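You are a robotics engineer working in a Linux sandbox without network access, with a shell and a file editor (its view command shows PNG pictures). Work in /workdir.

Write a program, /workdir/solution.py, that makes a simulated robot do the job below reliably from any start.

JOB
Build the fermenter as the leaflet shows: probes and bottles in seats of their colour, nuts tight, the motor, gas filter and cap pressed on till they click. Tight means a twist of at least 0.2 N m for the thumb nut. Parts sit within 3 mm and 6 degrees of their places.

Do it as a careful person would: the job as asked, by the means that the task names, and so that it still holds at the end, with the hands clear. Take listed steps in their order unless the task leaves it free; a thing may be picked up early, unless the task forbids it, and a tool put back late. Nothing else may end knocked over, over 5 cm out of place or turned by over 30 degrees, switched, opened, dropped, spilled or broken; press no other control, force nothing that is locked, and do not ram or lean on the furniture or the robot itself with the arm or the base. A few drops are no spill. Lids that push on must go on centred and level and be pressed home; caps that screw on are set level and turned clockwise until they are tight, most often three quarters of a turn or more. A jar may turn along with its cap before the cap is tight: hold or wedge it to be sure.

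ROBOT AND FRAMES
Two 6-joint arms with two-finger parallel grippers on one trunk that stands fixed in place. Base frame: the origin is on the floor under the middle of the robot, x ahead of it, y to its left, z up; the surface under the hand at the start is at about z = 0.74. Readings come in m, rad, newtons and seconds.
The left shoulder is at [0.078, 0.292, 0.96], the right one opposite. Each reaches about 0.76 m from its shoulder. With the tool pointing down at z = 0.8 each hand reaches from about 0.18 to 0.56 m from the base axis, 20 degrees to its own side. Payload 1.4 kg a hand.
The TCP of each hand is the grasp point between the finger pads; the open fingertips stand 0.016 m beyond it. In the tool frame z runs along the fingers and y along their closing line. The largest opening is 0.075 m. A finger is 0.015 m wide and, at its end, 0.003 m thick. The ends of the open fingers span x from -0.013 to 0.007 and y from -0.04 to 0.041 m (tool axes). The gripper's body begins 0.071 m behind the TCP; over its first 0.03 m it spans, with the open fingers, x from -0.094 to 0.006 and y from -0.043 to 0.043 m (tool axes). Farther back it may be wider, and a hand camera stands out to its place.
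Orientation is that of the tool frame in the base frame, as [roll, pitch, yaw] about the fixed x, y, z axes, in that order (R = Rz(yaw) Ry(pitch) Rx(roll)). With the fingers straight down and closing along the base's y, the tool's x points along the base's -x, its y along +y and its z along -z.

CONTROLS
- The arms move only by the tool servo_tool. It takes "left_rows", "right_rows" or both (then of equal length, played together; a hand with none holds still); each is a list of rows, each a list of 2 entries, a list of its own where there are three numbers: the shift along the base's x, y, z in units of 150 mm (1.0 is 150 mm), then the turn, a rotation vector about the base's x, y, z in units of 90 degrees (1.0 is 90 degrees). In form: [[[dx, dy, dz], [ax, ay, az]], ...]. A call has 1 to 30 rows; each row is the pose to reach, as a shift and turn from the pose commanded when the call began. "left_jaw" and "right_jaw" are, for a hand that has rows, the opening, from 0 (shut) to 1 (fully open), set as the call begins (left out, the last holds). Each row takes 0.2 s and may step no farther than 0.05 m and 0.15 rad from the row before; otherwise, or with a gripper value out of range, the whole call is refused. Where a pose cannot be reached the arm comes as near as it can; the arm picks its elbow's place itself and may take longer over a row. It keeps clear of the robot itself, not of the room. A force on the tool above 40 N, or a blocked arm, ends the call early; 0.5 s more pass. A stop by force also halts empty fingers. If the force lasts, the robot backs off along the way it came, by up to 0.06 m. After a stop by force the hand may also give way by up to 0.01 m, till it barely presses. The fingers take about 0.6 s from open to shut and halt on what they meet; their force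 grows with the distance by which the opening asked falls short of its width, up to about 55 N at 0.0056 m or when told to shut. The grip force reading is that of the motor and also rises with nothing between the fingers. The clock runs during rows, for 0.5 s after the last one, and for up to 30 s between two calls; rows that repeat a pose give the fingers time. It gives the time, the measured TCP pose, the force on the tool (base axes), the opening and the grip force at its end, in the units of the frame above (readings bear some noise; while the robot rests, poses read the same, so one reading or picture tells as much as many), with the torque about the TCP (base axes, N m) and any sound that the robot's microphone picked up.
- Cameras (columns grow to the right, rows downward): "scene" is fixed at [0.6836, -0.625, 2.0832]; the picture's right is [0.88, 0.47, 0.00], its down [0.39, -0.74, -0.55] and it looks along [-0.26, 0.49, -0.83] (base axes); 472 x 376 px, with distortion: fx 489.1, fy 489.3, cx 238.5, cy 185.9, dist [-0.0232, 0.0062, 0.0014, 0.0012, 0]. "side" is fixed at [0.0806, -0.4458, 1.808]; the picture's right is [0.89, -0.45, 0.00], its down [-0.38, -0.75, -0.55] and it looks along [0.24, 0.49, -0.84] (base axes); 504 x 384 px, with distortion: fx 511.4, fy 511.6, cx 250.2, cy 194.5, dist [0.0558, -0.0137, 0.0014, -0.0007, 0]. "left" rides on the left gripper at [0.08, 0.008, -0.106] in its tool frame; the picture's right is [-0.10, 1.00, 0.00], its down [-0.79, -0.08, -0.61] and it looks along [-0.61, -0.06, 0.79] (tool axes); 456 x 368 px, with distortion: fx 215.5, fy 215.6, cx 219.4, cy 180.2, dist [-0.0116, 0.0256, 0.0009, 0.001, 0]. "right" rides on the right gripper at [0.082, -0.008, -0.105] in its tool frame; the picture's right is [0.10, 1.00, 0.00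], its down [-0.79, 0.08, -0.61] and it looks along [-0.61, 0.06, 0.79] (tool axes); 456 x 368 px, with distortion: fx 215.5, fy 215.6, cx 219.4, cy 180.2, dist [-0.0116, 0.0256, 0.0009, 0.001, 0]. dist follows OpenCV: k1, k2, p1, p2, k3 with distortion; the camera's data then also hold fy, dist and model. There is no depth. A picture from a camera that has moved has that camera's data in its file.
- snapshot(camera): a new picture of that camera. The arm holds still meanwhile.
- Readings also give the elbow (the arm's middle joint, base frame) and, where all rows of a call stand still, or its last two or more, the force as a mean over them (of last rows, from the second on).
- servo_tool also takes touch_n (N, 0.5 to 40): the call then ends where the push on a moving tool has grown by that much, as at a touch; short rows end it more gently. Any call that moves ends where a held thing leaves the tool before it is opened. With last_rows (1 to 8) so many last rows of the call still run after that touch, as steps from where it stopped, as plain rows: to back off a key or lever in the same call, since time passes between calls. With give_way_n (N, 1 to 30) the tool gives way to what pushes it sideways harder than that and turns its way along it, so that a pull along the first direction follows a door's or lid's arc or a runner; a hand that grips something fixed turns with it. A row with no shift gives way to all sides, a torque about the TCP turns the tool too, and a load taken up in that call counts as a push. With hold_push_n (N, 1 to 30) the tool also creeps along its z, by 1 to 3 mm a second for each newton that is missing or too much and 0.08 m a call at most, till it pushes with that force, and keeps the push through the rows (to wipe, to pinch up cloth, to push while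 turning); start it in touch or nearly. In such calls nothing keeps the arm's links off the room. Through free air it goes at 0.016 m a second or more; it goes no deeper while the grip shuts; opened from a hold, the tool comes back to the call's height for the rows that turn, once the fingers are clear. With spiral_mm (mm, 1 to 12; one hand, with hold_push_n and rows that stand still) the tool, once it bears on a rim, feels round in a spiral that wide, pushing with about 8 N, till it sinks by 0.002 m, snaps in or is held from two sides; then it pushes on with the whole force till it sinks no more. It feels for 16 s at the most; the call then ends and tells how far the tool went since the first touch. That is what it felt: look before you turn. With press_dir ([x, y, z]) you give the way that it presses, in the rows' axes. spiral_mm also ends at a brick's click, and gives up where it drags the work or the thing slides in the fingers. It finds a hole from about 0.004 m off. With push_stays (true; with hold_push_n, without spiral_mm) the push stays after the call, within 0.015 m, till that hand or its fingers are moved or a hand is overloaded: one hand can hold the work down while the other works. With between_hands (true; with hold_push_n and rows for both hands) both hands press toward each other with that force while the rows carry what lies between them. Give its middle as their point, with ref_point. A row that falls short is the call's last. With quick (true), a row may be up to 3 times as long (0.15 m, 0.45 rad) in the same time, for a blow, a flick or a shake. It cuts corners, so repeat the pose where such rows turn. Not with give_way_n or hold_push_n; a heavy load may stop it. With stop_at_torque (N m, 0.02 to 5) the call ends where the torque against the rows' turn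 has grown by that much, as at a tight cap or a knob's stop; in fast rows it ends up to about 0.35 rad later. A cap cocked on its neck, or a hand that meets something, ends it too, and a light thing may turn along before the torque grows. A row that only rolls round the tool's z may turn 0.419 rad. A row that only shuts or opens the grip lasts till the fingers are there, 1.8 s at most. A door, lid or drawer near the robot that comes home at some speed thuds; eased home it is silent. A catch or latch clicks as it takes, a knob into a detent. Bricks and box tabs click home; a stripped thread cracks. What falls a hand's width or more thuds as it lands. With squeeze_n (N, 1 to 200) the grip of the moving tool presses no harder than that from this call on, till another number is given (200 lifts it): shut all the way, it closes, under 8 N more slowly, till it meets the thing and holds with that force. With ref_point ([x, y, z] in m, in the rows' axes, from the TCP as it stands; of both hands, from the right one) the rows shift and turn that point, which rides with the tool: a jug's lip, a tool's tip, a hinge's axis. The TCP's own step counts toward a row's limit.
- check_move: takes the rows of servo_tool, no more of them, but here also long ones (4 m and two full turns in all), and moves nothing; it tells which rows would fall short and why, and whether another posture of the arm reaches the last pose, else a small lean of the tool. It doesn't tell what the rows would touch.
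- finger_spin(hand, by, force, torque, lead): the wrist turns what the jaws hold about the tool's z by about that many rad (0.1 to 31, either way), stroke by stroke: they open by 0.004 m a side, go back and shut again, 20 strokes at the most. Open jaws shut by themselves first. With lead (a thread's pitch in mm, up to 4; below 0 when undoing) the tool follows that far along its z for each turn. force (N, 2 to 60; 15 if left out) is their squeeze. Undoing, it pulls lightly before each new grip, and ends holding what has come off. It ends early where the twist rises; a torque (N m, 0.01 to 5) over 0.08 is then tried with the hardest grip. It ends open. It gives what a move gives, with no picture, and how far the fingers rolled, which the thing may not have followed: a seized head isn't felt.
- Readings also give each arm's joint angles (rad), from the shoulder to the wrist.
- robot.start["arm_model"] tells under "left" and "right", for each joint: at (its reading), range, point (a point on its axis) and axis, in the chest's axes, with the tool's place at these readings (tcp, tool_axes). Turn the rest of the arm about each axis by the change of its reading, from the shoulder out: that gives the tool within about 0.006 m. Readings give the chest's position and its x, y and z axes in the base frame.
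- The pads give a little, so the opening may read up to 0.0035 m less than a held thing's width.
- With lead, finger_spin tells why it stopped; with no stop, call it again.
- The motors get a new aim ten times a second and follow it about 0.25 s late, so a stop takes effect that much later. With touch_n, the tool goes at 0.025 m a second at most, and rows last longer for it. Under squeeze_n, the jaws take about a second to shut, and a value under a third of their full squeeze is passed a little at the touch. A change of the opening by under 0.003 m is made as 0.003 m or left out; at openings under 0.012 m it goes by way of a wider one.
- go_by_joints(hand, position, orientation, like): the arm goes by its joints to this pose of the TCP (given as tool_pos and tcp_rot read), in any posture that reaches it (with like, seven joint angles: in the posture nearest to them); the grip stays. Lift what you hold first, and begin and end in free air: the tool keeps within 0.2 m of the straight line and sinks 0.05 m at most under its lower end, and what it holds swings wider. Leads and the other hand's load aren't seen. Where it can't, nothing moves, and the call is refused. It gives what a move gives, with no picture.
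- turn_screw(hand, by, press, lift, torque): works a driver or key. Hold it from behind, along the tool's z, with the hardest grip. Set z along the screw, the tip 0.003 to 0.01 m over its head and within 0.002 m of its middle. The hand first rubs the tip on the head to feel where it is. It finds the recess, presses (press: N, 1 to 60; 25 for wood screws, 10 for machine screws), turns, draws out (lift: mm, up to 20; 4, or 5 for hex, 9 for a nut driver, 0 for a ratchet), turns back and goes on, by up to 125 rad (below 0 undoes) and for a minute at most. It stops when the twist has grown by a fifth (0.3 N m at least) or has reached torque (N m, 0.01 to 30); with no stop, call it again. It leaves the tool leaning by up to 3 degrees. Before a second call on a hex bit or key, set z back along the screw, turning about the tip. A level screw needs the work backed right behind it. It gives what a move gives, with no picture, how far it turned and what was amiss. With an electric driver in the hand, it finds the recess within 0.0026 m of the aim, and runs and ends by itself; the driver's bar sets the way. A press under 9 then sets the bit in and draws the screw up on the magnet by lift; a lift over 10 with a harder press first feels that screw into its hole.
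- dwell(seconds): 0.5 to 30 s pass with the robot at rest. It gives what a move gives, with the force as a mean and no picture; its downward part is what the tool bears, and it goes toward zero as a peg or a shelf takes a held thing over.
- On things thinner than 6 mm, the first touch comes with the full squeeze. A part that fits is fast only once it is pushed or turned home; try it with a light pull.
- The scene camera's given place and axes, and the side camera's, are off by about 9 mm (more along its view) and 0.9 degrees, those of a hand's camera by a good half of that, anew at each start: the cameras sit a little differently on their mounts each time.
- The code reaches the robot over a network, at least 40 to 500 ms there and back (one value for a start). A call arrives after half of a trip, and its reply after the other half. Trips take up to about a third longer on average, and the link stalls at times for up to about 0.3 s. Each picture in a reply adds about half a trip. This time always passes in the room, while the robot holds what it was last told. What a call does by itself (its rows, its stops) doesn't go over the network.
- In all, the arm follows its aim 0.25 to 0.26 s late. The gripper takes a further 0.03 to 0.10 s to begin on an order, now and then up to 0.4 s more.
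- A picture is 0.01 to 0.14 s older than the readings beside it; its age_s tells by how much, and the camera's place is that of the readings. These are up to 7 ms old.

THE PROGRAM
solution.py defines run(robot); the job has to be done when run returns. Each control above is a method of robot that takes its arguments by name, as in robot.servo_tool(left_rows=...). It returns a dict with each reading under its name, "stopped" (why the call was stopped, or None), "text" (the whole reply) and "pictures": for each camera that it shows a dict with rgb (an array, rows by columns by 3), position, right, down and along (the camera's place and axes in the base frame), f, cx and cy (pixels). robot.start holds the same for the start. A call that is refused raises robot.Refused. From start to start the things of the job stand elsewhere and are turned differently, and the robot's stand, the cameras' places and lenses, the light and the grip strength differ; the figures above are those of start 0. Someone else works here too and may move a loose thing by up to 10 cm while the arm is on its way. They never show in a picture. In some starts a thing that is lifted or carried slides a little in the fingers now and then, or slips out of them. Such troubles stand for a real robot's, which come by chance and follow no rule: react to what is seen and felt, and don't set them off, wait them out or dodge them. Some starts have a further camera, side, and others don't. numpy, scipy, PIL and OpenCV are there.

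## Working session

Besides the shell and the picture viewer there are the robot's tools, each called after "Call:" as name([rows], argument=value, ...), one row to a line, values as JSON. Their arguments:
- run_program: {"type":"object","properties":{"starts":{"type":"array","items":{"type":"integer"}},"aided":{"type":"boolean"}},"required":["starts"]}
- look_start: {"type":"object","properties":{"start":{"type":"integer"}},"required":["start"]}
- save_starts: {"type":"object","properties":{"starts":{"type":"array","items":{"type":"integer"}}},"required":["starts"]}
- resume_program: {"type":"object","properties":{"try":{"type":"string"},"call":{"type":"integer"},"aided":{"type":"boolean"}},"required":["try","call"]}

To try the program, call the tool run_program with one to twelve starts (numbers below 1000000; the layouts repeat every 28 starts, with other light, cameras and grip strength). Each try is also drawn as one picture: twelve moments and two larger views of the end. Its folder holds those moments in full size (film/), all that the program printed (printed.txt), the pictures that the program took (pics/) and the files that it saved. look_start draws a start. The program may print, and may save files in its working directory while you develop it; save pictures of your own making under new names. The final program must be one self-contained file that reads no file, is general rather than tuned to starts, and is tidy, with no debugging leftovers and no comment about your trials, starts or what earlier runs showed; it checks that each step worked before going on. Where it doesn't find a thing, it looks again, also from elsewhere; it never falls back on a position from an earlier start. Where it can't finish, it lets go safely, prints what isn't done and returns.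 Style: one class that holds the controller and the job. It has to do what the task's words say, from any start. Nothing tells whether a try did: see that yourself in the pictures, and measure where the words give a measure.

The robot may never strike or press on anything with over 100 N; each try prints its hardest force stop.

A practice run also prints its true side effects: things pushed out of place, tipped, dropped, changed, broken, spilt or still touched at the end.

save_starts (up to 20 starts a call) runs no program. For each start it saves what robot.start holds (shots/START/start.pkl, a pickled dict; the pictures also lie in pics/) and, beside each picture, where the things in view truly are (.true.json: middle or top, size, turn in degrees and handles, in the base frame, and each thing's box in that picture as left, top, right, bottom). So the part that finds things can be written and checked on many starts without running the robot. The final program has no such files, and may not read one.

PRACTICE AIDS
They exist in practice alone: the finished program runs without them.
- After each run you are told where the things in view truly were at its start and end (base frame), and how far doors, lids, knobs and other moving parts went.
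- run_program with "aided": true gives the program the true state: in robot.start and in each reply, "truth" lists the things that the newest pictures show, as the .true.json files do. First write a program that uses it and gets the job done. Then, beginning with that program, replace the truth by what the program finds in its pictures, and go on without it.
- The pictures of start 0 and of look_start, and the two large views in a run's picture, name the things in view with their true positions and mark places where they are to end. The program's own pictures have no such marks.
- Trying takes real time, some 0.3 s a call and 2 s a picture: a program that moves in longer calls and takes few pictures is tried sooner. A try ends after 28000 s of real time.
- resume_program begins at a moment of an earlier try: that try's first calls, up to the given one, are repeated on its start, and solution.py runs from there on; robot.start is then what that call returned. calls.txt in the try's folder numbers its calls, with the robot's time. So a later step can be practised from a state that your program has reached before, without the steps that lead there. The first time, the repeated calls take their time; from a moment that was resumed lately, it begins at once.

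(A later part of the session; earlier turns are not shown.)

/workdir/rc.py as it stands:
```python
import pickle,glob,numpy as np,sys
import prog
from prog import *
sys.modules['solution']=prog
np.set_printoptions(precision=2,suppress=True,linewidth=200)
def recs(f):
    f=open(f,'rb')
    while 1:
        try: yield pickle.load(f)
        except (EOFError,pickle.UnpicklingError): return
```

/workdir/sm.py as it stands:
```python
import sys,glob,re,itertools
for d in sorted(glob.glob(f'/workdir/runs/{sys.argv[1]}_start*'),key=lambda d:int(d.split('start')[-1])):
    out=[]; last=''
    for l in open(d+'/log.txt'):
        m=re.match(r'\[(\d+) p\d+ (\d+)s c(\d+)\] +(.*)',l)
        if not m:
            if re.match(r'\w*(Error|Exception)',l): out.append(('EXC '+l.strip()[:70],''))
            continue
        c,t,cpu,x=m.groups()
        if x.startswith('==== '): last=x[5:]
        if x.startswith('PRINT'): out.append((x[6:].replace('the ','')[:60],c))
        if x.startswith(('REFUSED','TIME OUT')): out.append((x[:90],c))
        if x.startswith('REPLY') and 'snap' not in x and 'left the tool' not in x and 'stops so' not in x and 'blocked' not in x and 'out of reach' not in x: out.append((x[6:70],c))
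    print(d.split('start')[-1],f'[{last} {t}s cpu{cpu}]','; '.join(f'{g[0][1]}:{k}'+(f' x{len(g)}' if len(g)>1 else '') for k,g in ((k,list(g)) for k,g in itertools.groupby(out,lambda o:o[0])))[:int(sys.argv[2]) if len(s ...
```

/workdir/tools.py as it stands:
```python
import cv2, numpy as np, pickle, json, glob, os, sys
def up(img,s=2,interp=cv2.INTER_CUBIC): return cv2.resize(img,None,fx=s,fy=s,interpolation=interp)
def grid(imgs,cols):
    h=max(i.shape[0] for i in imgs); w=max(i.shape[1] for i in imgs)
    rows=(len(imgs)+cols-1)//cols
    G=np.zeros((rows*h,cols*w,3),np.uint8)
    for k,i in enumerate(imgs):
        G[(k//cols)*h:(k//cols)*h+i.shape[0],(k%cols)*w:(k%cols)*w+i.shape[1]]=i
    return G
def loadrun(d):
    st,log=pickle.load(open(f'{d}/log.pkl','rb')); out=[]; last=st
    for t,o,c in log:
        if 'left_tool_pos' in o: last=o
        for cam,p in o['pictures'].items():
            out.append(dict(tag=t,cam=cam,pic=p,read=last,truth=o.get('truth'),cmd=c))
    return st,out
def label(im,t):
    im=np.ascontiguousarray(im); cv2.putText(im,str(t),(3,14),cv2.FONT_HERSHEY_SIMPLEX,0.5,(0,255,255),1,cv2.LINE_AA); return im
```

Call:
run_program(starts=[2,7,8,9,15,16,17,18,21,27,33,38], aided=true)

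```text
start 2: the program ran to its end; ended at 1979 s after 909 calls; force stops 0; side effects: none; picture: runs/022_start2/film.png
truly, at the start (base frame, m): culture vessel middle [0.487, 0.347, 0.792], turned 0.0 degrees; baffle cage middle [0.62, 0.384, 0.784], turned -89.0 degrees; sealing ring middle [0.324, 0.268, 0.748], turned -91.0 degrees; fermenter head middle [0.43, 0.539, 0.755], turned -99.0 degrees; stirrer middle [0.608, -0.188, 0.812], turned 63.0 degrees; blue acidity probe middle [0.531, -0.288, 0.83], turned -90.0 degrees; yellow temperature probe middle [0.531, -0.198, 0.83], turned -90.0 degrees; black sampling tube middle [0.531, -0.378, 0.823], turned -90.0 degrees; green gas tube middle [0.531, -0.243, 0.827], turned -90.0 degrees; red condenser middle [0.531, -0.333, 0.886], turned -90.0 degrees; acid bottle middle [0.291, -0.305, 0.778], turned 18.0 degrees; alkali bottle middle [0.323, -0.151, 0.778], turned -174.0 degrees; inoculum vial middle [0.453, -0.158, 0.772], turned 44.0 degrees; thumb nut middle [0.358, -0.338, 0.749], turned 178.0 degrees; thumb nut middle [0.605, -0.327, 0.749], turned -30.0 degrees; thumb nut middle [0.275, -0.018, 0.749], turned -116.0 degrees
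truly, at the end (base frame, m): culture vessel middle [0.43, 0.05, 0.807], turned -45.0 degrees; baffle cage middle [0.429, 0.05, 0.804], turned -149.0 degrees; sealing ring middle [0.43, 0.049, 0.856], turned -122.0 degrees; fermenter head middle [0.445, 0.05, 0.879], turned -90.0 degrees; stirrer middle [0.431, 0.05, 0.854], turned 123.0 degrees; blue acidity probe middle [0.402, 0.071, 0.856], turned -90.0 degrees; yellow temperature probe middle [0.402, 0.029, 0.856], turned -102.0 degrees; black sampling tube middle [0.442, 0.016, 0.849], turned -16.0 degrees; green gas tube middle [0.442, 0.084, 0.853], turned -30.0 degrees; red condenser middle [0.467, 0.049, 0.912], turned -55.0 degrees; acid bottle middle [0.486, 0.16, 0.793], turned 48.0 degrees; alkali bottle middle [0.486, -0.06, 0.793], turned -174.0 degrees; inoculum vial middle [0.365, -0.063, 0.787], turned -136.0 degrees; thumb nut middle [0.509, 0.05, 0.883], turned 161.0 degrees; thumb nut middle [0.404, -0.023, 0.883], turned 18.0 degrees; thumb nut middle [0.404, 0.123, 0.883], turned -73.0 degrees

start 7: the program ran to its end; ended at 1395 s after 670 calls; force stops 0; side effects: none; picture: runs/022_start7/film.png
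truly, at the start (base frame, m): culture vessel middle [0.539, 0.449, 0.792], turned -122.0 degrees; baffle cage middle [0.653, 0.65, 0.784], turned 149.0 degrees; sealing ring middle [0.353, 0.476, 0.748], turned -104.0 degrees; fermenter head middle [0.347, 0.749, 0.755], turned -71.0 degrees; stirrer middle [0.409, 0.016, 0.812], turned 19.0 degrees; blue acidity probe middle [0.531, -0.138, 0.83], turned -90.0 degrees; yellow temperature probe middle [0.531, -0.048, 0.83], turned -90.0 degrees; black sampling tube middle [0.531, -0.228, 0.823], turned -90.0 degrees; green gas tube middle [0.531, -0.093, 0.827], turned -90.0 degrees; red condenser middle [0.531, -0.183, 0.886], turned -90.0 degrees; acid bottle middle [0.45, -0.214, 0.778], turned 146.0 degrees; alkali bottle middle [0.629, -0.229, 0.778], turned -144.0 degrees; inoculum vial middle [0.325, -0.037, 0.772], turned -61.0 degrees; thumb nut middle [0.26, 0.215, 0.749], turned -177.0 degrees; thumb nut middle [0.576, -0.116, 0.749], turned -50.0 degrees; thumb nut middle [0.305, -0.285, 0.749], turned -178.0 degrees
truly, at the end (base frame, m): culture vessel middle [0.431, 0.199, 0.807], turned 149.0 degrees; baffle cage middle [0.346, 0.074, 0.793], turned 52.0 degrees; sealing ring middle [0.353, 0.476, 0.748], turned -104.0 degrees; fermenter head middle [0.347, 0.749, 0.755], turned -71.0 degrees; stirrer middle [0.409, 0.016, 0.812], turned 19.0 degrees; blue acidity probe middle [0.531, -0.138, 0.83], turned -90.0 degrees; yellow temperature probe middle [0.531, -0.048, 0.83], turned -90.0 degrees; black sampling tube middle [0.531, -0.228, 0.823], turned -90.0 degrees; green gas tube middle [0.531, -0.093, 0.827], turned -90.0 degrees; red condenser middle [0.531, -0.183, 0.886], turned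 -90.0 degrees; acid bottle middle [0.45, -0.214, 0.778], turned 146.0 degrees; alkali bottle middle [0.629, -0.229, 0.778], turned -144.0 degrees; inoculum vial middle [0.325, -0.037, 0.772], turned -61.0 degrees; thumb nut middle [0.26, 0.215, 0.749], turned -177.0 degrees; thumb nut middle [0.576, -0.116, 0.749], turned -50.0 degrees; thumb nut middle [0.305, -0.285, 0.749], turned -178.0 degrees

start 8: the program ran to its end; ended at 2425 s after 1051 calls; force stops 0; side effects: none; picture: runs/022_start8/film.png
truly, at the start (base frame, m): culture vessel middle [0.43, 0.337, 0.792], turned -66.0 degrees; baffle cage middle [0.467, 0.523, 0.784], turned 173.0 degrees; sealing ring middle [0.217, 0.345, 0.748], turned -95.0 degrees; fermenter head middle [0.261, 0.605, 0.755], turned -66.0 degrees; stirrer middle [0.273, -0.127, 0.812], turned 148.0 degrees; blue acidity probe middle [0.431, -0.238, 0.83], turned -90.0 degrees; yellow temperature probe middle [0.431, -0.148, 0.83], turned -90.0 degrees; black sampling tube middle [0.431, -0.328, 0.823], turned -90.0 degrees; green gas tube middle [0.431, -0.193, 0.827], turned -90.0 degrees; red condenser middle [0.431, -0.283, 0.886], turned -90.0 degrees; acid bottle middle [0.261, -0.298, 0.758], turned 109.0 degrees; alkali bottle middle [0.213, -0.384, 0.778], turned 62.0 degrees; inoculum vial middle [0.314, -0.197, 0.772], turned 27.0 degrees; thumb nut middle [0.186, 0.128, 0.749], turned -25.0 degrees; thumb nut middle [0.347, -0.13, 0.749], turned 47.0 degrees; thumb nut middle [0.336, -0.254, 0.749], turned -156.0 degrees
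truly, at the end (base frame, m): culture vessel middle [0.332, 0.099, 0.807], turned -128.0 degrees; baffle cage middle [0.331, 0.098, 0.804], turned 131.0 degrees; sealing ring middle [0.331, 0.099, 0.856], turned -80.0 degrees; fermenter head middle [0.345, 0.1, 0.879], turned -90.0 degrees; stirrer middle [0.331, 0.099, 0.854], turned 178.0 degrees; blue acidity probe middle [0.431, -0.238, 0.83], turned -90.0 degrees; yellow temperature probe middle [0.302, 0.079, 0.856], turned -75.0 degrees; black sampling tube middle [0.431, -0.328, 0.823], turned -90.0 degrees; green gas tube middle [0.304, 0.19, 0.763], turned -108.0 degrees; red condenser middle [0.431, -0.283, 0.886], turned -90.0 degrees; acid bottle middle [0.261, -0.298, 0.758], turned 109.0 degrees; alkali bottle middle [0.213, -0.384, 0.778], turned 62.0 degrees; inoculum vial middle [0.314, -0.197, 0.772], turned 27.0 degrees; thumb nut middle [0.304, 0.027, 0.883], turned -180.0 degrees; thumb nut middle [0.409, 0.1, 0.883], turned 53.0 degrees; thumb nut middle [0.304, 0.173, 0.883], turned 174.0 degrees

start 9: the program ran to its end; ended at 1948 s after 968 calls; force stops 0; side effects: none; picture: runs/022_start9/film.png
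truly, at the start (base frame, m): culture vessel middle [0.496, 0.329, 0.792], turned 16.0 degrees; baffle cage middle [0.555, 0.518, 0.784], turned -86.0 degrees; sealing ring middle [0.276, 0.329, 0.748], turned -90.0 degrees; fermenter head middle [0.313, 0.489, 0.755], turned 178.0 degrees; stirrer middle [0.57, 0.019, 0.812], turned 46.0 degrees; blue acidity probe middle [0.481, -0.238, 0.83], turned -90.0 degrees; yellow temperature probe middle [0.481, -0.148, 0.83], turned -90.0 degrees; black sampling tube middle [0.481, -0.328, 0.823], turned -90.0 degrees; green gas tube middle [0.481, -0.193, 0.827], turned -90.0 degrees; red condenser middle [0.481, -0.283, 0.886], turned -90.0 degrees; acid bottle middle [0.332, -0.292, 0.778], turned 76.0 degrees; alkali bottle middle [0.398, -0.322, 0.778], turned 12.0 degrees; inoculum vial middle [0.512, -0.024, 0.772], turned -57.0 degrees; thumb nut middle [0.231, -0.288, 0.749], turned -115.0 degrees; thumb nut middle [0.372, -0.173, 0.749], turned -63.0 degrees; thumb nut middle [0.258, -0.154, 0.749], turned -72.0 degrees
truly, at the end (base frame, m): culture vessel middle [0.382, 0.1, 0.807], turned -80.0 degrees; baffle cage middle [0.382, 0.102, 0.804], turned 167.0 degrees; sealing ring middle [0.382, 0.099, 0.856], turned -59.0 degrees; fermenter head middle [0.395, 0.101, 0.879], turned -90.0 degrees; stirrer middle [0.381, 0.1, 0.854], turned 32.0 degrees; blue acidity probe middle [0.352, 0.122, 0.856], turned -30.0 degrees; yellow temperature probe middle [0.352, 0.08, 0.856], turned -105.0 degrees; black sampling tube middle [0.392, 0.067, 0.849], turned -60.0 degrees; green gas tube middle [0.392, 0.135, 0.853], turned -45.0 degrees; red condenser middle [0.417, 0.101, 0.912], turned -5.0 degrees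; acid bottle middle [0.436, 0.211, 0.793], turned 91.0 degrees; alkali bottle middle [0.435, -0.01, 0.793], turned 57.0 degrees; inoculum vial middle [0.315, -0.013, 0.787], turned 124.0 degrees; thumb nut middle [0.354, 0.173, 0.883], turned -154.0 degrees; thumb nut middle [0.459, 0.1, 0.883], turned -72.0 degrees; thumb nut middle [0.354, 0.027, 0.883], turned -63.0 degrees

start 15: the program ran to its end; ended at 2502 s after 1055 calls; force stops 0; side effects: none; picture: runs/022_start15/film.png
truly, at the start (base frame, m): culture vessel middle [0.415, 0.245, 0.792], turned 18.0 degrees; baffle cage middle [0.497, 0.409, 0.784], turned -170.0 degrees; sealing ring middle [0.223, 0.227, 0.748], turned -92.0 degrees; fermenter head middle [0.248, 0.479, 0.755], turned 81.0 degrees; stirrer middle [0.212, -0.188, 0.756], turned 53.0 degrees; blue acidity probe middle [0.431, -0.338, 0.83], turned -90.0 degrees; yellow temperature probe middle [0.431, -0.248, 0.83], turned -90.0 degrees; black sampling tube middle [0.431, -0.428, 0.823], turned -90.0 degrees; green gas tube middle [0.431, -0.293, 0.827], turned -90.0 degrees; red condenser middle [0.431, -0.383, 0.886], turned -90.0 degrees; acid bottle middle [0.349, -0.214, 0.778], turned -85.0 degrees; alkali bottle middle [0.481, -0.509, 0.778], turned -91.0 degrees; inoculum vial middle [0.512, -0.032, 0.772], turned 146.0 degrees; thumb nut middle [0.321, -0.353, 0.749], turned -128.0 degrees; thumb nut middle [0.174, -0.275, 0.749], turned -42.0 degrees; thumb nut middle [0.282, -0.238, 0.749], turned 18.0 degrees
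truly, at the end (base frame, m): culture vessel middle [0.333, 0.0, 0.807], turned -43.0 degrees; baffle cage middle [0.333, -0.002, 0.804], turned 142.0 degrees; sealing ring middle [0.333, -0.001, 0.856], turned -76.0 degrees; fermenter head middle [0.344, 0.001, 0.879], turned -90.0 degrees; stirrer middle [0.332, 0.001, 0.854], turned 32.0 degrees; blue acidity probe middle [0.321, -0.027, 0.892], turned 39.0 degrees; yellow temperature probe middle [0.302, -0.021, 0.856], turned -107.0 degrees; black sampling tube middle [0.342, -0.034, 0.849], turned -32.0 degrees; green gas tube middle [0.342, 0.034, 0.853], turned 30.0 degrees; red condenser middle [0.431, -0.383, 0.886], turned -90.0 degrees; acid bottle middle [0.349, -0.214, 0.778], turned -85.0 degrees; alkali bottle middle [0.481, -0.509, 0.778], turned -91.0 degrees; inoculum vial middle [0.512, -0.032, 0.772], turned 146.0 degrees; thumb nut middle [0.409, 0.0, 0.883], turned -153.0 degrees; thumb nut middle [0.304, -0.073, 0.883], turned 69.0 degrees; thumb nut middle [0.304, 0.073, 0.883], turned -133.0 degrees

start 16: the program ran to its end; ended at 2503 s after 1465 calls; force stops 0; side effects: ferm vessel is still touched; picture: runs/022_start16/film.png
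truly, at the start (base frame, m): culture vessel middle [0.523, 0.4, 0.792], turned 6.0 degrees; baffle cage middle [0.538, 0.59, 0.784], turned 121.0 degrees; sealing ring middle [0.336, 0.369, 0.748], turned -86.0 degrees; fermenter head middle [0.327, 0.538, 0.755], turned 177.0 degrees; stirrer middle [0.578, 0.09, 0.812], turned 120.0 degrees; blue acidity probe middle [0.531, -0.188, 0.83], turned -90.0 degrees; yellow temperature probe middle [0.531, -0.098, 0.83], turned -90.0 degrees; black sampling tube middle [0.531, -0.278, 0.823], turned -90.0 degrees; green gas tube middle [0.531, -0.143, 0.827], turned -90.0 degrees; red condenser middle [0.531, -0.233, 0.886], turned -90.0 degrees; acid bottle middle [0.579, -0.373, 0.778], turned -110.0 degrees; alkali bottle middle [0.277, -0.143, 0.778], turned 73.0 degrees; inoculum vial middle [0.371, -0.201, 0.772], turned -70.0 degrees; thumb nut middle [0.643, -0.089, 0.749], turned 14.0 degrees; thumb nut middle [0.287, 0.046, 0.749], turned 74.0 degrees; thumb nut middle [0.419, -0.344, 0.749], turned 127.0 degrees
truly, at the end (base frame, m): culture vessel middle [0.432, 0.149, 0.822], turned -48.0 degrees; baffle cage middle [0.538, 0.59, 0.784], turned 121.0 degrees; sealing ring middle [0.336, 0.369, 0.748], turned -86.0 degrees; fermenter head middle [0.327, 0.538, 0.755], turned 177.0 degrees; stirrer middle [0.578, 0.09, 0.812], turned 120.0 degrees; blue acidity probe middle [0.531, -0.188, 0.83], turned -90.0 degrees; yellow temperature probe middle [0.531, -0.098, 0.83], turned -90.0 degrees; black sampling tube middle [0.531, -0.278, 0.823], turned -90.0 degrees; green gas tube middle [0.531, -0.143, 0.827], turned -90.0 degrees; red condenser middle [0.531, -0.233, 0.886], turned -90.0 degrees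; acid bottle middle [0.579, -0.373, 0.778], turned -110.0 degrees; alkali bottle middle [0.277, -0.143, 0.778], turned 73.0 degrees; inoculum vial middle [0.371, -0.201, 0.772], turned -70.0 degrees; thumb nut middle [0.643, -0.089, 0.749], turned 14.0 degrees; thumb nut middle [0.287, 0.046, 0.749], turned 74.0 degrees; thumb nut middle [0.419, -0.344, 0.749], turned 127.0 degrees

start 17: the program ran to its end; ended at 616 s after 268 calls; force stops 0; side effects: none; picture: runs/022_start17/film.png
truly, at the start (base frame, m): culture vessel middle [0.557, 0.312, 0.792], turned 176.0 degrees; baffle cage middle [0.673, 0.505, 0.784], turned -37.0 degrees; sealing ring middle [0.391, 0.329, 0.748], turned -167.0 degrees; fermenter head middle [0.393, 0.535, 0.755], turned 157.0 degrees; stirrer middle [0.661, -0.255, 0.812], turned 122.0 degrees; blue acidity probe middle [0.531, -0.238, 0.83], turned -90.0 degrees; yellow temperature probe middle [0.531, -0.148, 0.83], turned -90.0 degrees; black sampling tube middle [0.531, -0.328, 0.823], turned -90.0 degrees; green gas tube middle [0.531, -0.193, 0.827], turned -90.0 degrees; red condenser middle [0.531, -0.283, 0.886], turned -90.0 degrees; acid bottle middle [0.286, 0.039, 0.778], turned -160.0 degrees; alkali bottle middle [0.265, -0.364, 0.778], turned -83.0 degrees; inoculum vial middle [0.367, -0.084, 0.772], turned 3.0 degrees; thumb nut middle [0.437, -0.282, 0.749], turned 125.0 degrees; thumb nut middle [0.288, -0.272, 0.749], turned 110.0 degrees; thumb nut middle [0.27, -0.11, 0.749], turned -159.0 degrees
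truly, at the end (base frame, m): culture vessel middle [0.43, 0.099, 0.807], turned 101.0 degrees; baffle cage middle [0.43, 0.1, 0.804], turned -83.0 degrees; sealing ring middle [0.43, 0.1, 0.856], turned 149.0 degrees; fermenter head middle [0.444, 0.1, 0.879], turned -90.0 degrees; stirrer middle [0.661, -0.255, 0.812], turned 122.0 degrees; blue acidity probe middle [0.531, -0.238, 0.83], turned -90.0 degrees; yellow temperature probe middle [0.531, -0.148, 0.83], turned -90.0 degrees; black sampling tube middle [0.531, -0.328, 0.823], turned -90.0 degrees; green gas tube middle [0.531, -0.193, 0.827], turned -90.0 degrees; red condenser middle [0.531, -0.283, 0.886], turned -90.0 degrees; acid bottle middle [0.286, 0.039, 0.778], turned -160.0 degrees; alkali bottle middle [0.265, -0.364, 0.778], turned -83.0 degrees; inoculum vial middle [0.367, -0.084, 0.772], turned 3.0 degrees; thumb nut middle [0.324, -0.304, 0.749], turned -3.0 degrees; thumb nut middle [0.288, -0.272, 0.749], turned 110.0 degrees; thumb nut middle [0.27, -0.11, 0.749], turned -159.0 degrees

start 18: the program ran to its end; ended at 1723 s after 788 calls; force stops 0; side effects: none; picture: runs/022_start18/film.png
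truly, at the start (base frame, m): culture vessel middle [0.433, 0.468, 0.792], turned 164.0 degrees; baffle cage middle [0.449, 0.639, 0.784], turned -174.0 degrees; sealing ring middle [0.23, 0.431, 0.748], turned -85.0 degrees; fermenter head middle [0.238, 0.628, 0.755], turned -171.0 degrees; stirrer middle [0.488, 0.113, 0.812], turned 130.0 degrees; blue acidity probe middle [0.431, -0.138, 0.83], turned -90.0 degrees; yellow temperature probe middle [0.431, -0.048, 0.83], turned -90.0 degrees; black sampling tube middle [0.431, -0.228, 0.823], turned -90.0 degrees; green gas tube middle [0.431, -0.093, 0.827], turned -90.0 degrees; red condenser middle [0.431, -0.183, 0.886], turned -90.0 degrees; acid bottle middle [0.287, -0.062, 0.778], turned 45.0 degrees; alkali bottle middle [0.489, -0.027, 0.778], turned 31.0 degrees; inoculum vial middle [0.195, 0.072, 0.772], turned -17.0 degrees; thumb nut middle [0.195, 0.209, 0.749], turned 75.0 degrees; thumb nut middle [0.352, -0.07, 0.749], turned -110.0 degrees; thumb nut middle [0.179, -0.087, 0.749], turned 59.0 degrees
truly, at the end (base frame, m): culture vessel middle [0.331, 0.201, 0.807], turned 72.0 degrees; baffle cage middle [0.331, 0.2, 0.804], turned 79.0 degrees; sealing ring middle [0.332, 0.201, 0.856], turned -113.0 degrees; fermenter head middle [0.344, 0.2, 0.879], turned -90.0 degrees; stirrer middle [0.33, 0.201, 0.854], turned 144.0 degrees; blue acidity probe middle [0.302, 0.222, 0.856], turned -75.0 degrees; yellow temperature probe middle [0.301, 0.179, 0.856], turned 14.0 degrees; black sampling tube middle [0.342, 0.167, 0.849], turned -17.0 degrees; green gas tube middle [0.342, 0.234, 0.853], turned 30.0 degrees; red condenser middle [0.367, 0.199, 0.912], turned -20.0 degrees;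 acid bottle middle [0.385, 0.31, 0.793], turned 90.0 degrees; alkali bottle middle [0.386, 0.091, 0.793], turned 77.0 degrees; inoculum vial middle [0.265, 0.086, 0.787], turned -77.0 degrees; thumb nut middle [0.304, 0.127, 0.883], turned 123.0 degrees; thumb nut middle [0.409, 0.2, 0.883], turned -101.0 degrees; stirrer motor middle [0.33, 0.201, 0.945], turned 24.0 degrees

start 21: the program ran to its end; ended at 1985 s after 1074 calls; force stops 0; side effects: none; picture: runs/022_start21/film.png
truly, at the start (base frame, m): culture vessel middle [0.56, 0.271, 0.792], turned -170.0 degrees; baffle cage middle [0.601, 0.467, 0.784], turned 52.0 degrees; sealing ring middle [0.353, 0.274, 0.748], turned -88.0 degrees; fermenter head middle [0.329, 0.455, 0.755], turned 173.0 degrees; stirrer middle [0.659, -0.251, 0.812], turned 122.0 degrees; blue acidity probe middle [0.531, -0.288, 0.83], turned -90.0 degrees; yellow temperature probe middle [0.531, -0.198, 0.83], turned -90.0 degrees; black sampling tube middle [0.531, -0.378, 0.823], turned -90.0 degrees; green gas tube middle [0.531, -0.243, 0.827], turned -90.0 degrees; red condenser middle [0.531, -0.333, 0.886], turned -90.0 degrees; acid bottle middle [0.416, -0.282, 0.778], turned 63.0 degrees; alkali bottle middle [0.323, -0.346, 0.778], turned 172.0 degrees; inoculum vial middle [0.384, -0.13, 0.772], turned 37.0 degrees; thumb nut middle [0.441, -0.167, 0.749], turned -58.0 degrees; thumb nut middle [0.418, -0.449, 0.749], turned -6.0 degrees; thumb nut middle [0.353, -0.477, 0.749], turned 69.0 degrees
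truly, at the end (base frame, m): culture vessel middle [0.432, 0.049, 0.807], turned 131.0 degrees; baffle cage middle [0.431, 0.048, 0.804], turned -6.0 degrees; sealing ring middle [0.431, 0.049, 0.856], turned -119.0 degrees; fermenter head middle [0.444, 0.05, 0.879], turned -90.0 degrees; stirrer middle [0.43, 0.049, 0.854], turned 168.0 degrees; blue acidity probe middle [0.402, 0.071, 0.856], turned -90.0 degrees; yellow temperature probe middle [0.401, 0.029, 0.856], turned -59.0 degrees; black sampling tube middle [0.442, 0.016, 0.849], turned -45.0 degrees; green gas tube middle [0.441, 0.084, 0.853], turned -56.0 degrees; red condenser middle [0.466, 0.05, 0.912], turned -45.0 degrees; acid bottle middle [0.485, 0.16, 0.793], turned 49.0 degrees; alkali bottle middle [0.486, -0.06, 0.793], turned 156.0 degrees; inoculum vial middle [0.365, -0.063, 0.787], turned 22.0 degrees; thumb nut middle [0.404, -0.023, 0.883], turned -145.0 degrees; thumb nut middle [0.404, 0.123, 0.883], turned 96.0 degrees; thumb nut middle [0.509, 0.05, 0.883], turned 88.0 degrees

start 27: the program ran to its end; ended at 1804 s after 936 calls; force stops 0; side effects: none; picture: runs/022_start27/film.png
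truly, at the start (base frame, m): culture vessel middle [0.474, 0.375, 0.792], turned 167.0 degrees; baffle cage middle [0.458, 0.646, 0.784], turned 73.0 degrees; sealing ring middle [0.285, 0.407, 0.748], turned -105.0 degrees; fermenter head middle [0.244, 0.606, 0.755], turned 104.0 degrees; stirrer middle [0.499, -0.052, 0.812], turned -142.0 degrees; blue acidity probe middle [0.431, -0.188, 0.83], turned -90.0 degrees; yellow temperature probe middle [0.431, -0.098, 0.83], turned -90.0 degrees; black sampling tube middle [0.431, -0.278, 0.823], turned -90.0 degrees; green gas tube middle [0.431, -0.143, 0.827], turned -90.0 degrees; red condenser middle [0.431, -0.233, 0.886], turned -90.0 degrees; acid bottle middle [0.3, -0.106, 0.778], turned -97.0 degrees; alkali bottle middle [0.226, -0.327, 0.778], turned 76.0 degrees; inoculum vial middle [0.323, -0.277, 0.772], turned -83.0 degrees; thumb nut middle [0.334, -0.048, 0.749], turned 143.0 degrees; thumb nut middle [0.176, 0.092, 0.749], turned -102.0 degrees; thumb nut middle [0.235, -0.091, 0.749], turned 170.0 degrees
truly, at the end (base frame, m): culture vessel middle [0.33, 0.15, 0.807], turned 92.0 degrees; baffle cage middle [0.329, 0.148, 0.804], turned -50.0 degrees; sealing ring middle [0.331, 0.151, 0.856], turned 180.0 degrees; fermenter head middle [0.344, 0.15, 0.879], turned -90.0 degrees; stirrer middle [0.33, 0.149, 0.854], turned -127.0 degrees; blue acidity probe middle [0.302, 0.171, 0.856], turned -61.0 degrees; yellow temperature probe middle [0.301, 0.128, 0.856], turned -90.0 degrees; black sampling tube middle [0.342, 0.116, 0.849], turned -30.0 degrees; green gas tube middle [0.342, 0.184, 0.853], turned -45.0 degrees; red condenser middle [0.367, 0.149, 0.912], turned -79.0 degrees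; acid bottle middle [0.386, 0.259, 0.793], turned -7.0 degrees; alkali bottle middle [0.385, 0.04, 0.793], turned 31.0 degrees; inoculum vial middle [0.266, 0.037, 0.787], turned 128.0 degrees; thumb nut middle [0.409, 0.15, 0.883], turned -176.0 degrees; thumb nut middle [0.304, 0.223, 0.883], turned 160.0 degrees; thumb nut middle [0.304, 0.077, 0.883], turned -127.0 degrees

start 33: the program ran to its end; ended at 1160 s after 489 calls; force stops 1, the hardest at 40 N; side effects: ferm cooler is still touched; ferm acid is still touched; picture: runs/022_start33/film.png
truly, at the start (base frame, m): culture vessel middle [0.454, 0.294, 0.792], turned -85.0 degrees; baffle cage middle [0.612, 0.344, 0.784], turned 141.0 degrees; sealing ring middle [0.259, 0.324, 0.748], turned -95.0 degrees; fermenter head middle [0.278, 0.523, 0.755], turned -127.0 degrees; stirrer middle [0.512, -0.381, 0.812], turned -19.0 degrees; blue acidity probe middle [0.431, -0.288, 0.83], turned -90.0 degrees; yellow temperature probe middle [0.431, -0.198, 0.83], turned -90.0 degrees; black sampling tube middle [0.431, -0.378, 0.823], turned -90.0 degrees; green gas tube middle [0.431, -0.243, 0.827], turned -90.0 degrees; red condenser middle [0.431, -0.333, 0.886], turned -90.0 degrees; acid bottle middle [0.257, -0.13, 0.778], turned 4.0 degrees; alkali bottle middle [0.572, -0.317, 0.778], turned 139.0 degrees; inoculum vial middle [0.367, -0.386, 0.772], turned 7.0 degrees; thumb nut middle [0.508, -0.26, 0.749], turned -148.0 degrees; thumb nut middle [0.352, -0.186, 0.749], turned 4.0 degrees; thumb nut middle [0.33, -0.26, 0.749], turned 178.0 degrees
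truly, at the end (base frame, m): culture vessel middle [0.455, 0.294, 0.792], turned -84.0 degrees; baffle cage middle [0.283, 0.346, 0.797], turned 107.0 degrees; sealing ring middle [0.259, 0.324, 0.748], turned -94.0 degrees; fermenter head middle [0.278, 0.523, 0.755], turned -127.0 degrees; stirrer middle [0.372, -0.528, 0.756], turned -85.0 degrees; blue acidity probe middle [0.431, -0.288, 0.83], turned -90.0 degrees; yellow temperature probe middle [0.292, -0.393, 0.749], turned -77.0 degrees; black sampling tube middle [0.431, -0.379, 0.823], turned -99.0 degrees; green gas tube middle [0.431, -0.243, 0.827], turned -90.0 degrees; red condenser middle [0.38, -0.21, 0.902], turned -90.0 degrees; acid bottle middle [0.223, 0.563, 1.003], turned 108.0 degrees; alkali bottle middle [0.572, -0.317, 0.778], turned 139.0 degrees; inoculum vial middle [0.396, -0.593, 0.751], turned -91.0 degrees; thumb nut middle [0.508, -0.26, 0.749], turned -148.0 degrees; thumb nut middle [0.302, -0.331, 0.749], turned 66.0 degrees; thumb nut middle [0.33, -0.26, 0.749], turned 178.0 degrees

start 38: the program ran to its end; ended at 1121 s after 420 calls; force stops 0; side effects: none; picture: runs/022_start38/film.png
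truly, at the start (base frame, m): culture vessel middle [0.442, 0.272, 0.792], turned -83.0 degrees; baffle cage middle [0.596, 0.396, 0.784], turned 153.0 degrees; sealing ring middle [0.265, 0.298, 0.748], turned -93.0 degrees; fermenter head middle [0.356, 0.519, 0.755], turned -80.0 degrees; stirrer middle [0.358, -0.499, 0.812], turned -28.0 degrees; blue acidity probe middle [0.481, -0.288, 0.83], turned -90.0 degrees; yellow temperature probe middle [0.481, -0.198, 0.83], turned -90.0 degrees; black sampling tube middle [0.481, -0.378, 0.823], turned -90.0 degrees; green gas tube middle [0.481, -0.243, 0.827], turned -90.0 degrees; red condenser middle [0.481, -0.333, 0.886], turned -90.0 degrees; acid bottle middle [0.341, -0.214, 0.778], turned 100.0 degrees; alkali bottle middle [0.644, -0.437, 0.778], turned 168.0 degrees; inoculum vial middle [0.247, -0.415, 0.772], turned 105.0 degrees; thumb nut middle [0.265, -0.356, 0.749], turned -3.0 degrees; thumb nut middle [0.252, -0.059, 0.749], turned 156.0 degrees; thumb nut middle [0.34, -0.282, 0.749], turned -150.0 degrees
truly, at the end (base frame, m): culture vessel middle [0.511, 0.376, 0.792], turned -128.0 degrees; baffle cage middle [0.644, 0.402, 0.784], turned 165.0 degrees; sealing ring middle [0.265, 0.298, 0.748], turned -93.0 degrees; fermenter head middle [0.356, 0.519, 0.755], turned -80.0 degrees; stirrer middle [0.358, -0.499, 0.812], turned -28.0 degrees; blue acidity probe middle [0.37, -0.299, 0.748], turned -96.0 degrees; yellow temperature probe middle [0.481, -0.198, 0.83], turned -90.0 degrees; black sampling tube middle [0.499, -0.533, 0.747], turned 120.0 degrees; green gas tube middle [0.396, -0.276, 0.749], turned -91.0 degrees; red condenser middle [0.481, -0.332, 0.886], turned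 -94.0 degrees; acid bottle middle [0.341, -0.214, 0.778], turned 100.0 degrees; alkali bottle middle [0.342, -0.542, 0.758], turned -79.0 degrees; inoculum vial middle [0.247, -0.415, 0.772], turned 105.0 degrees; thumb nut middle [0.258, -0.357, 0.749], turned -3.0 degrees; thumb nut middle [0.252, -0.059, 0.749], turned 156.0 degrees; thumb nut middle [0.291, -0.348, 0.749], turned -106.0 degrees
```

```bash
cd /workdir; python sm.py 022 900
```

```text
2 [ALL DONE 1979s cpu111] 68:vessel: stopped in row 3 (left hand): held thing left tool; ; 216:nut: it is not where it was; 909:The fermenter is built.
7 [STEP 1 cage 1395s cpu230] 307:cage: it would not go in; 377:cage: stopped in row 7 (left hand): held thing left tool; co; 378:[('heard', 'thud')]; 444:cage: it is nowhere to be seen x3; 589:cage: cannot reshape array of size 0 into shape (0,newaxis) x2; 665:cage: it is nowhere to be seen; 665:Stopped: gave up on cage; 670:Not done: cage, ring, head, nut, nut, nut, stirrer, yellow p
8 [STEP 9 green tube 2425s cpu385] 643:green tube: fingers missed it; 649:green tube: it is not where it was; 718:green tube: it is nowhere to be seen x4; 981:green tube: it is not where it was; 1048:green tube: it is nowhere to be seen; 1048:Stopped: gave up on green tube; 1051:Not done: green tube, black tube, blue probe, motor, condens
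9 [ALL DONE 1948s cpu93] 50:vessel: stopped in row 6 (left hand): held thing left tool; ; 609:condenser: fingers missed it; 791:condenser: it would not go in; 968:The fermenter is built.
15 [STEP 11 blue probe 2502s cpu428] 646:blue probe: it is nowhere to be seen x6; 1014:blue probe: it is not where it was; 1055:TIME OUT
16 [STEP 0 vessel 2503s cpu84] 353:vessel: it would not go in x4; 1465:TIME OUT
17 [STEP 4 nut 616s cpu97] 142:head: it is not where it was; 186:nut: stopped in row 8 (right hand): held thing left tool; co; 200:nut: it is not where it was x2; 222:nut: something is in way x5; 247:Stopped: gave up on nut; 268:Not done: nut, nut, nut, stirrer, yellow probe, green tube, 
18 [ALL DONE 1723s cpu90] 140:head: stopped in row 6 (left hand): held thing left tool; co; 788:The fermenter is built.
21 [ALL DONE 1985s cpu112] 84:cage: stopped in row 6 (left hand): held thing left tool; co; 257:nut: stopped in row 5 (right hand): held thing left tool; co; 275:nut: fingers missed it x2; 294:nut: it slipped out of fingers; 734:green tube: it can't be put there as it is held; 1074:The fermenter is built.
27 [ALL DONE 1804s cpu82] 764:condenser: fingers missed it; 936:The fermenter is built.
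33 [DROP condenser 1160s cpu174] 89:nut what looked like it is something else; 264:nut arm fell short; 426:cage it is nowhere to be seen; 464:acid bottle arm fell short; 476:rec something is in way; 489:[('stopped', 'stopped in row 13 (right hand): the force on the t; 489:condenser stopped in row 13 (right hand): force on tool pass; :EXC RuntimeError: stopped in row 13 (right hand): the force on the tool pa
38 [DROP green tube 1121s cpu105] 168:[('the right forearm leant on something, up to 25 N', '')] x2; 169:filter fingers met something; 170:[('the right forearm leant on something, up to 25 N', '')]; 171:[('the right forearm leant on something, up to 5 N', '')]; 247:filter stopped in row 4 (right hand): arm was blocked (forea; 248:[('the right forearm leant on something, up to 6 N', '')]; 253:motor it is not where it was; 414:green tube no grasp; 420:Not done: vessel, cage, ring, head, nut, nut, nut, stirrer, 
```

```bash
cd /workdir && cp -r src old/src_run022
ls runs/022_start2/film | tail -5; cat mv.py; cat ov.py
```

```text
07_898s.png
08_1107s.png
09_1364s.png
10_1678s.png
11_1979s.png
"""mv.py 'run:n,n run:n' cols scale [raw|both] [crop]"""
from ov import *
ims=[]; s=float(sys.argv[3]); crop=[eval(a) for a in sys.argv[4:] if ',' in a]
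for a in sys.argv[1].split():
    r,ns=a.split(':'); r=r.replace('/','_start'); L=looks('runs/'+r)
    for n in eval(f'[{ns}]'):
        for raw in ([True,False] if 'both' in sys.argv else ['raw' in sys.argv]): ims.append(draw(L[n],s,raw,crop and crop[0]))
cv2.imwrite('v/a.png',grid(ims,int(sys.argv[2])))
"""ov.py run 'idx list' cols scale [crop cx,cy,w,h in flipped px] [raw]"""
import sys,pickle,glob
from prog import *
from tools import up,grid,label
def looks(d):
    d=glob.glob(f'runs/{d}*')[0] if not d.startswith('runs') else d
    f=open(d+'/looks.pkl','rb'); L={}
    while 1:
        try: l=pickle.load(f)
        except Exception: return L
        L[l['n']]=l
def mkview(l):
    p=dict(l['pic']); p['rgb']=cv2.imdecode(p['rgb'],1); v=make_view(p); v.camera=l['camera']; v.tool=inverse(l['camera'])@l['tool']; v.hand=finger_shape(l['opening']),palm_shape(l['opening']); return v
def draw(l,s,raw=False,crop=None):
    v=mkview(l); im=np.ascontiguousarray(up((v.rgb[...,::-1]*300).clip(0,255).astype(np.uint8),s))
    sc=[(SHAPES[n],f) for n,f,k in l['things'] if k]+[(h,l['tool']) for h in v.hand]
    if not raw:
        for i,(sh,f) in enumerate(sc):
            e=visible_edges(v,sh,f,sc[:i]+sc[i+1:])
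            for x,y in (e.pixels+.5)*s-.5: cv2.circle(im,(round(x),round(y)),1 if s>2.5 else 0,(0,255,0) if i<len(sc)-2 else (255,0,255),-1)
    im=im[::-1,::-1]
    if crop: x,y,w,h=crop; im=im[int(max(0,y-h/2)*s):int((y+h/2)*s),int(max(0,x-w/2)*s):int((x+w/2)*s)]
    return label(im,l['n'])
if __name__=='__main__':
    L=looks(sys.argv[1]); s=float(sys.argv[4]); crop=[eval(a) for a in sys.argv[5:] if ',' in a]
    cv2.imwrite('v/a.png',grid([draw(L[i],s,'raw' in sys.argv,crop and crop[0]) for i in eval(sys.argv[2]) if i in L],int(sys.argv[3])))
```

View /workdir/runs/022_start2/film.png

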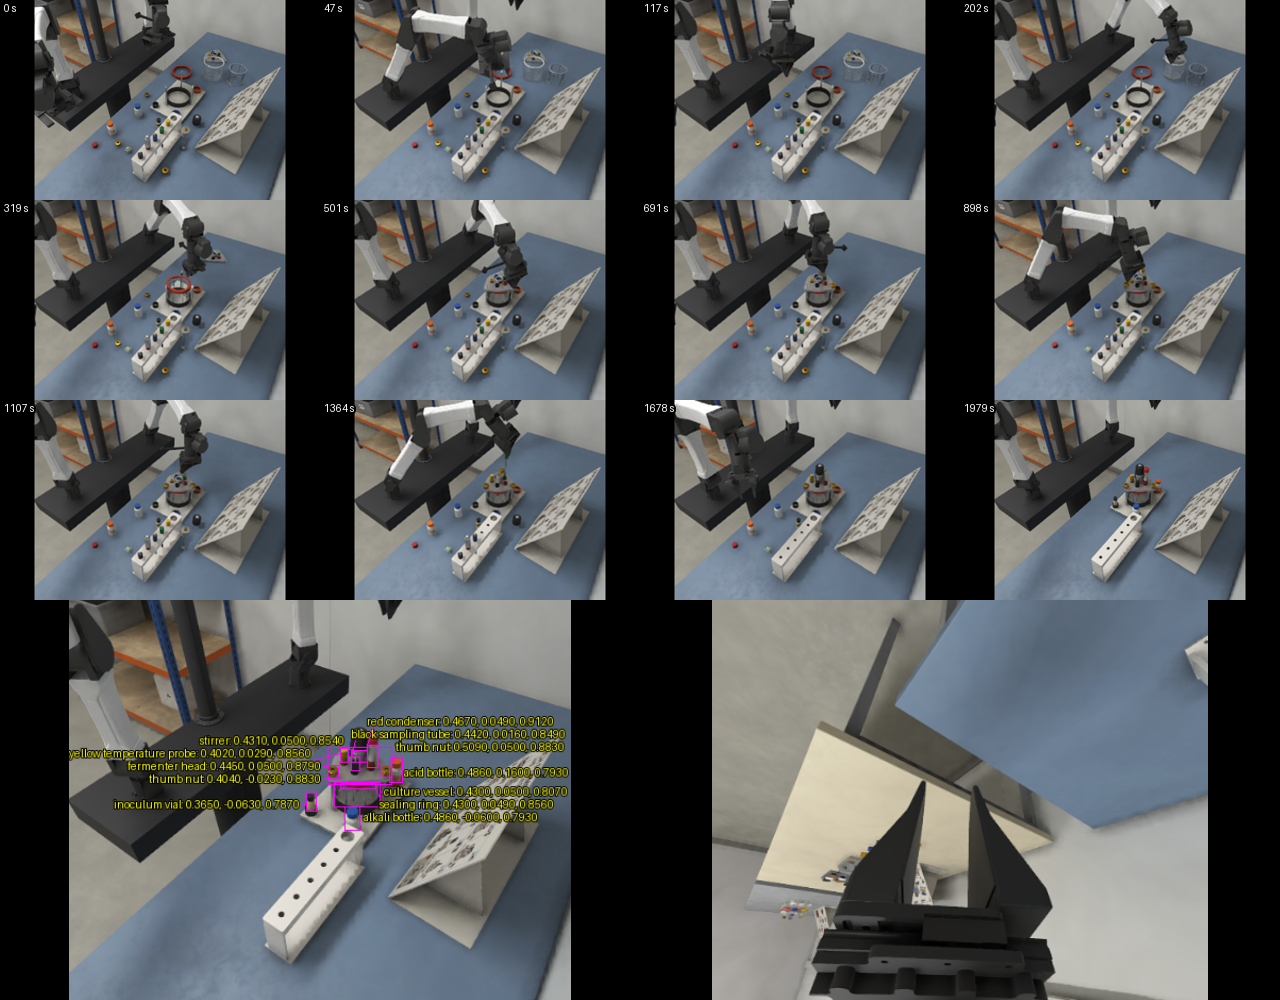

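```bash
cd /workdir && cat > lv.sh <<'E'
# lv.sh run/start from to [width] [grep -v pattern]
awk -v a=$2 -v b=$3 '{c=substr($1,2)+0; if(c>=a&&c<=b) print}' runs/${1/\//_start}/log.txt | grep -Ev "${5:-ZZZZ}" | sed -E 's/ [0-9]+s c[0-9]+\]/]/; s/ +/ /g; s/\[ /[/g; s/ \]/]/g' | cut -c1-${4:-170}
E
chmod +x lv.sh; grep -n "STEP 0" runs/022_start16/log.txt; ./lv.sh 022/16 30 100 190 'steer|locate'
```

```text
67:[46 p19 138s c27] ==== STEP 0 vessel
[30 p12] look l base:0.68/176/0.8
[31 p12] cross l [228.4 25.9 1037.6] tilt 13 hd 24 err [-2.1 1.3 -4.5]
[32 p13] look l base:0.72/230/0.4 rack:0.69/143/0.6
[34 p13] cross l [245.8 -118.7 1003.6] tilt 13 hd -143 err [0.3 1.1 -0.9]
[35 p14] look l alkali:0.79/46/2.8 vial:0.98/4/2.4
[36 p14] cross l [266.5 -147.8 1022.7] tilt 38 hd -47 err [-2. 0.2 -2.4]
[37 p15] look l rack:0.90/107/0.3 yellow:0.64/25/1.3 green :0.80/38/0.7 black :0.67/16/0.4 blue p:0.78/35/0.6 conden:0.69/15/0.5 vial:0.83/38/0.8
[39 p15] cross l [484.7 74.2 1027.3] tilt 25 hd -1 err [2.4 0.5 3.4]
[42 p17] look l base:0.85/63/0.8 rack:0.75/86/1.5 stirre:0.59/54/0.2 yellow:0.84/25/0.4 green :0.74/35/0.7 blue p:0.80/27/0.4
[43 p17] cross l [222.3 621.9 1004.1] tilt 18 hd -30 err [-1.5 2.9 1.]
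[44 p18] look l base:0.59/46/0.2 head:0.79/162/0.9
[45 p18] cross l [517.2 183.2 1001.6] tilt 23 hd -2 err [1. -4. 4.6]
[46 p19] look l base:0.86/38/3.1 rack:0.81/61/0.6 vessel:0.71/24/0.7 stirre:0.61/58/0.4 yellow:0.90/9/0.3 green :0.74/6/0.4
[46 p19] left off [-3. -6.8 10.9 24.6 -21.9 -7.8] stand [10.5 9.4 2.9] [2.2 -6.5 0.5] flange [0.6 1.1 1.][1.7 -0.6 -0.7] drag [1. 1. 1. 0.9 0.9 1. 0.6 1.1 1. 1. 1. 1.1]
[46 p19] right off [3.3 6.3 -3. 59.9 42.6 58.3] stand [13.4 8.2 1.4] [1.2 -8.8 0.6] flange [-0.2 0.6 0.8][-1.5 -1. 0.4] drag [0.9 0.9 1.1 0.9 0.8 1.1 1.3 1.2 0.6 1.1 1. 1.2]
[46 p19] base [433.6 157.2 740.][0. 0. -4.5] rack [100.8 -249.1 0.] leaflet [269.1 39.4 0.][0. 0. -148.3]
[46 p19] ==== ASSEMBLE
[46 p19] ==== STEP 0 vessel
[46 p19] plan vessel left cost 0.4 [522.9 352.9 841.6] tilt 10 hd 0 0.024 home
[47 p19] cross l [522.9 352.9 884.6] tilt 10 hd 0 err [-3.3 -1.1 -2.8]
[48 p20] look l base:0.65/182/2.9 vessel:0.86/146/1.7 cage:0.74/76/2.8 stirre:0.26/16/0.0
[49 p20] slide err [-1.4 2.3 2.2] op 24.1 F [-2.4 0.2 -0.2] M [0.03, -0.07, -0.02]
[50 p20] dip want 2.2 dq [-0.9 1.8 -1.1 0.4 0.3 1.1] op 24.1 F [0.3 0.3 1.2] M [0.0, 0.03, -0.03]
[52 p20] jaws (0,) op 5.5 F [0.4 0.7 0.2] M [-0.13, 0.01, 0.01] 35.4
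[53 p20] slide err [0.2 0.3 -0.9] op 5.5 F [-1.2 1.2 -4.] M [-0.22, -0.02, -0.03]
[54 p21] look l base:0.64/177/1.6 vessel:0.82/118/1.6 cage:0.28/35/1.0 stirre:0.21/15/0.1
[54 p21] hold moved [-0.2 -0.7 -0.3][-4.3 -0.4 9.5] TRUE [92.2 248.7 80.] z [28. 133.] tilt 0 yaw 5.0 est [92.1 249.4 81.6]
[55 p21] cross l [379.5 146.8 1004.8] tilt 10 hd -75 err [-0.4 3. 0.5]
[56 p22] look l base:0.30/250/0.8 rack:0.41/61/1.5 vessel:0.69/98/0.3 stirre:0.07/52/0.4 yellow:0.06/4/0.0 green :0.05/5/0.0
[56 p22] hold moved [0. 0. 0.][1.7 0.2 -0.4] TRUE [-1.8 1.7 212.] z [159. 265.] tilt 1 yaw -69.0 est [-2.1 2.8 214.]
[57 p22] slide err [1.1 -0.5 -0.1] op 5.5 F [0.8 -0.1 -3.6] M [-0.04, 0.26, -0.02]
[58 p22] dip in berth [-1.5 0.5 31.1] axis [16.5 -4.4] gates [26.7] want 5.7 dq [0.3 16.2 1.2 -1.9 -1.4 -0.7] op 5.5 F [-0.6 0.9 -4.] M [-0.04, 0.22, -0.03]
[61 p23] look l base:0.42/326/2.5 rack:0.46/22/0.7 vessel:0.69/97/0.3 nut:0.62/26/0.8 stirre:0.27/65/0.5 alkali:0.67/35/0.4
[61 p23] hold moved [-0. -0. -0.][1.2 0.2 -0.5] TRUE [2.2 -1.3 96.] z [43. 150.] tilt 1 yaw -70.0 est [1.6 1.6 101.8]
[66 p23] dip in berth [-1.8 1.4 19.8] axis [26.7 -6.9] gates [26.7] want 15.3 dq [0.4 38.8 3.1 -4.8 2.5 0.4] op 5.5 F [-0.6 1.1 -3.8] M [-0.01, 0.19, 0.0]
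[67 p23] slide err [0.5 0.6 0.6] op 5.5 F [-0.9 0.5 -2.8] M [-0.07, 0.13, -0.02]
[68 p24] look l base:0.45/331/0.8 rack:0.43/14/0.4 vessel:0.73/101/0.1 nut:0.65/28/0.1 stirre:0.26/49/0.4 alkali:0.61/15/0.1
[68 p24] hold moved [0. 0. 0.][-0.2 -0. -0.1] TRUE [1.2 -1.3 68.] z [15. 121.] tilt 0 yaw -70.0 est [1.2 1.2 71.9]
[77 p24] slide err [-0.1 0.1 4.7] op 5.5 F [0. -0.3 0.1] M [-0.1, 0.08, 0.0]
[79 p24] press (3.5,) False in berth [-0.3 0.8 3.7] axis [1.8 -1.8] op 5.5 F [0. 0.5 2.7] M [-0.22, -0.03, -0.01]
[80 p24] slide err [0.2 0.1 -0.8] op 5.5 F [1.2 -0.7 -4.8] M [-0.06, 0.25, 0.0]
[81 p24] dip in berth [-2.8 2.2 30.9] axis [17.9 -11.] gates [26.7] want 5.0 dq [-1. 14.5 1.7 -0.7 0.2 0.1] op 5.5 F [-2.1 1. -4.1] M [-0.04, 0.17, 0.01]
[84 p25] look l base:0.42/324/0.6 rack:0.47/21/0.6 vessel:0.70/100/0.2 nut:0.65/26/0.2 stirre:0.25/65/0.6 alkali:0.65/31/0.1
[84 p25] hold moved [0. -0. 0.][-0.5 -0.1 0.2] TRUE [2.2 -2.3 95.] z [41. 148.] tilt 1 yaw -70.0 est [1.1 0.3 99.6]
[87 p25] dip in berth [-2.4 2. 20.] axis [28.3 -16.2] gates [26.7] want 12.8 dq [1.4 33.5 0.8 -3.5 4.6 0.5] op 5.5 F [-1.5 0.8 -2.1] M [-0.04, 0.23, 0.04]
[88 p25] slide err [0. 0.9 0.4] op 5.5 F [-1. 1.1 -3.2] M [-0.07, 0.16, 0.01]
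[89 p26] look l base:0.44/332/0.5 rack:0.41/15/0.3 vessel:0.76/100/0.1 nut:0.63/28/0.0 stirre:0.22/49/0.3 alkali:0.61/15/0.1
[89 p26] hold moved [0. -0. 0.][-0.2 -0. -0.] TRUE [1.2 -2.3 68.] z [15. 121.] tilt 0 yaw -70.0 est [0.5 1. 71.8]
[94 p26] slide err [-0.4 0.2 3.9] op 5.5 F [-1.6 0.2 0.7] M [-0.23, 0.03, 0.02]
[96 p26] press (3.5,) False in berth [-0.1 1.3 3.2] axis [1.1 0.9] op 5.5 F [0.4 -0.3 2.6] M [-0.19, -0.03, -0.02]
[97 p26] slide err [-0.1 1.3 -1.7] op 5.5 F [1. -1.3 -4.6] M [-0.01, 0.22, 0.04]
[98 p26] dip in berth [-3.5 3.3 28.9] axis [18.9 -10.2] gates [26.7] want 4.1 dq [0.4 16.6 2.8 -3.3 -0.6 0.4] op 5.5 F [-1.7 0.8 -3.2] M [-0.05, 0.21, -0.04]
```

```bash
cd /workdir && ./lv.sh 022/16 1 30 150 'cross' | grep -E 'look|base|stirr'; python mv.py "022/16:20,22,23,24" 2 1.5
```

```text
[5 p1] look l 
[5 p1] locate base True 0.74@429,145 err 
[7 p2] look l base:0.70/412/1.3
[9 p3] look l base:0.79/411/0.5
[11 p4] look l base:0.77/442/0.3
[14 p5] look r base:0.68/409/18.8
[16 p6] look r base:0.74/330/0.5
[18 p7] look r base:0.65/403/1.5
[21 p8] look r base:0.76/439/1.1
[23 p9] look r rack:0.75/137/0.4
[26 p10] look l 
[28 p11] look l 
[30 p12] look l base:0.68/176/0.8
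```

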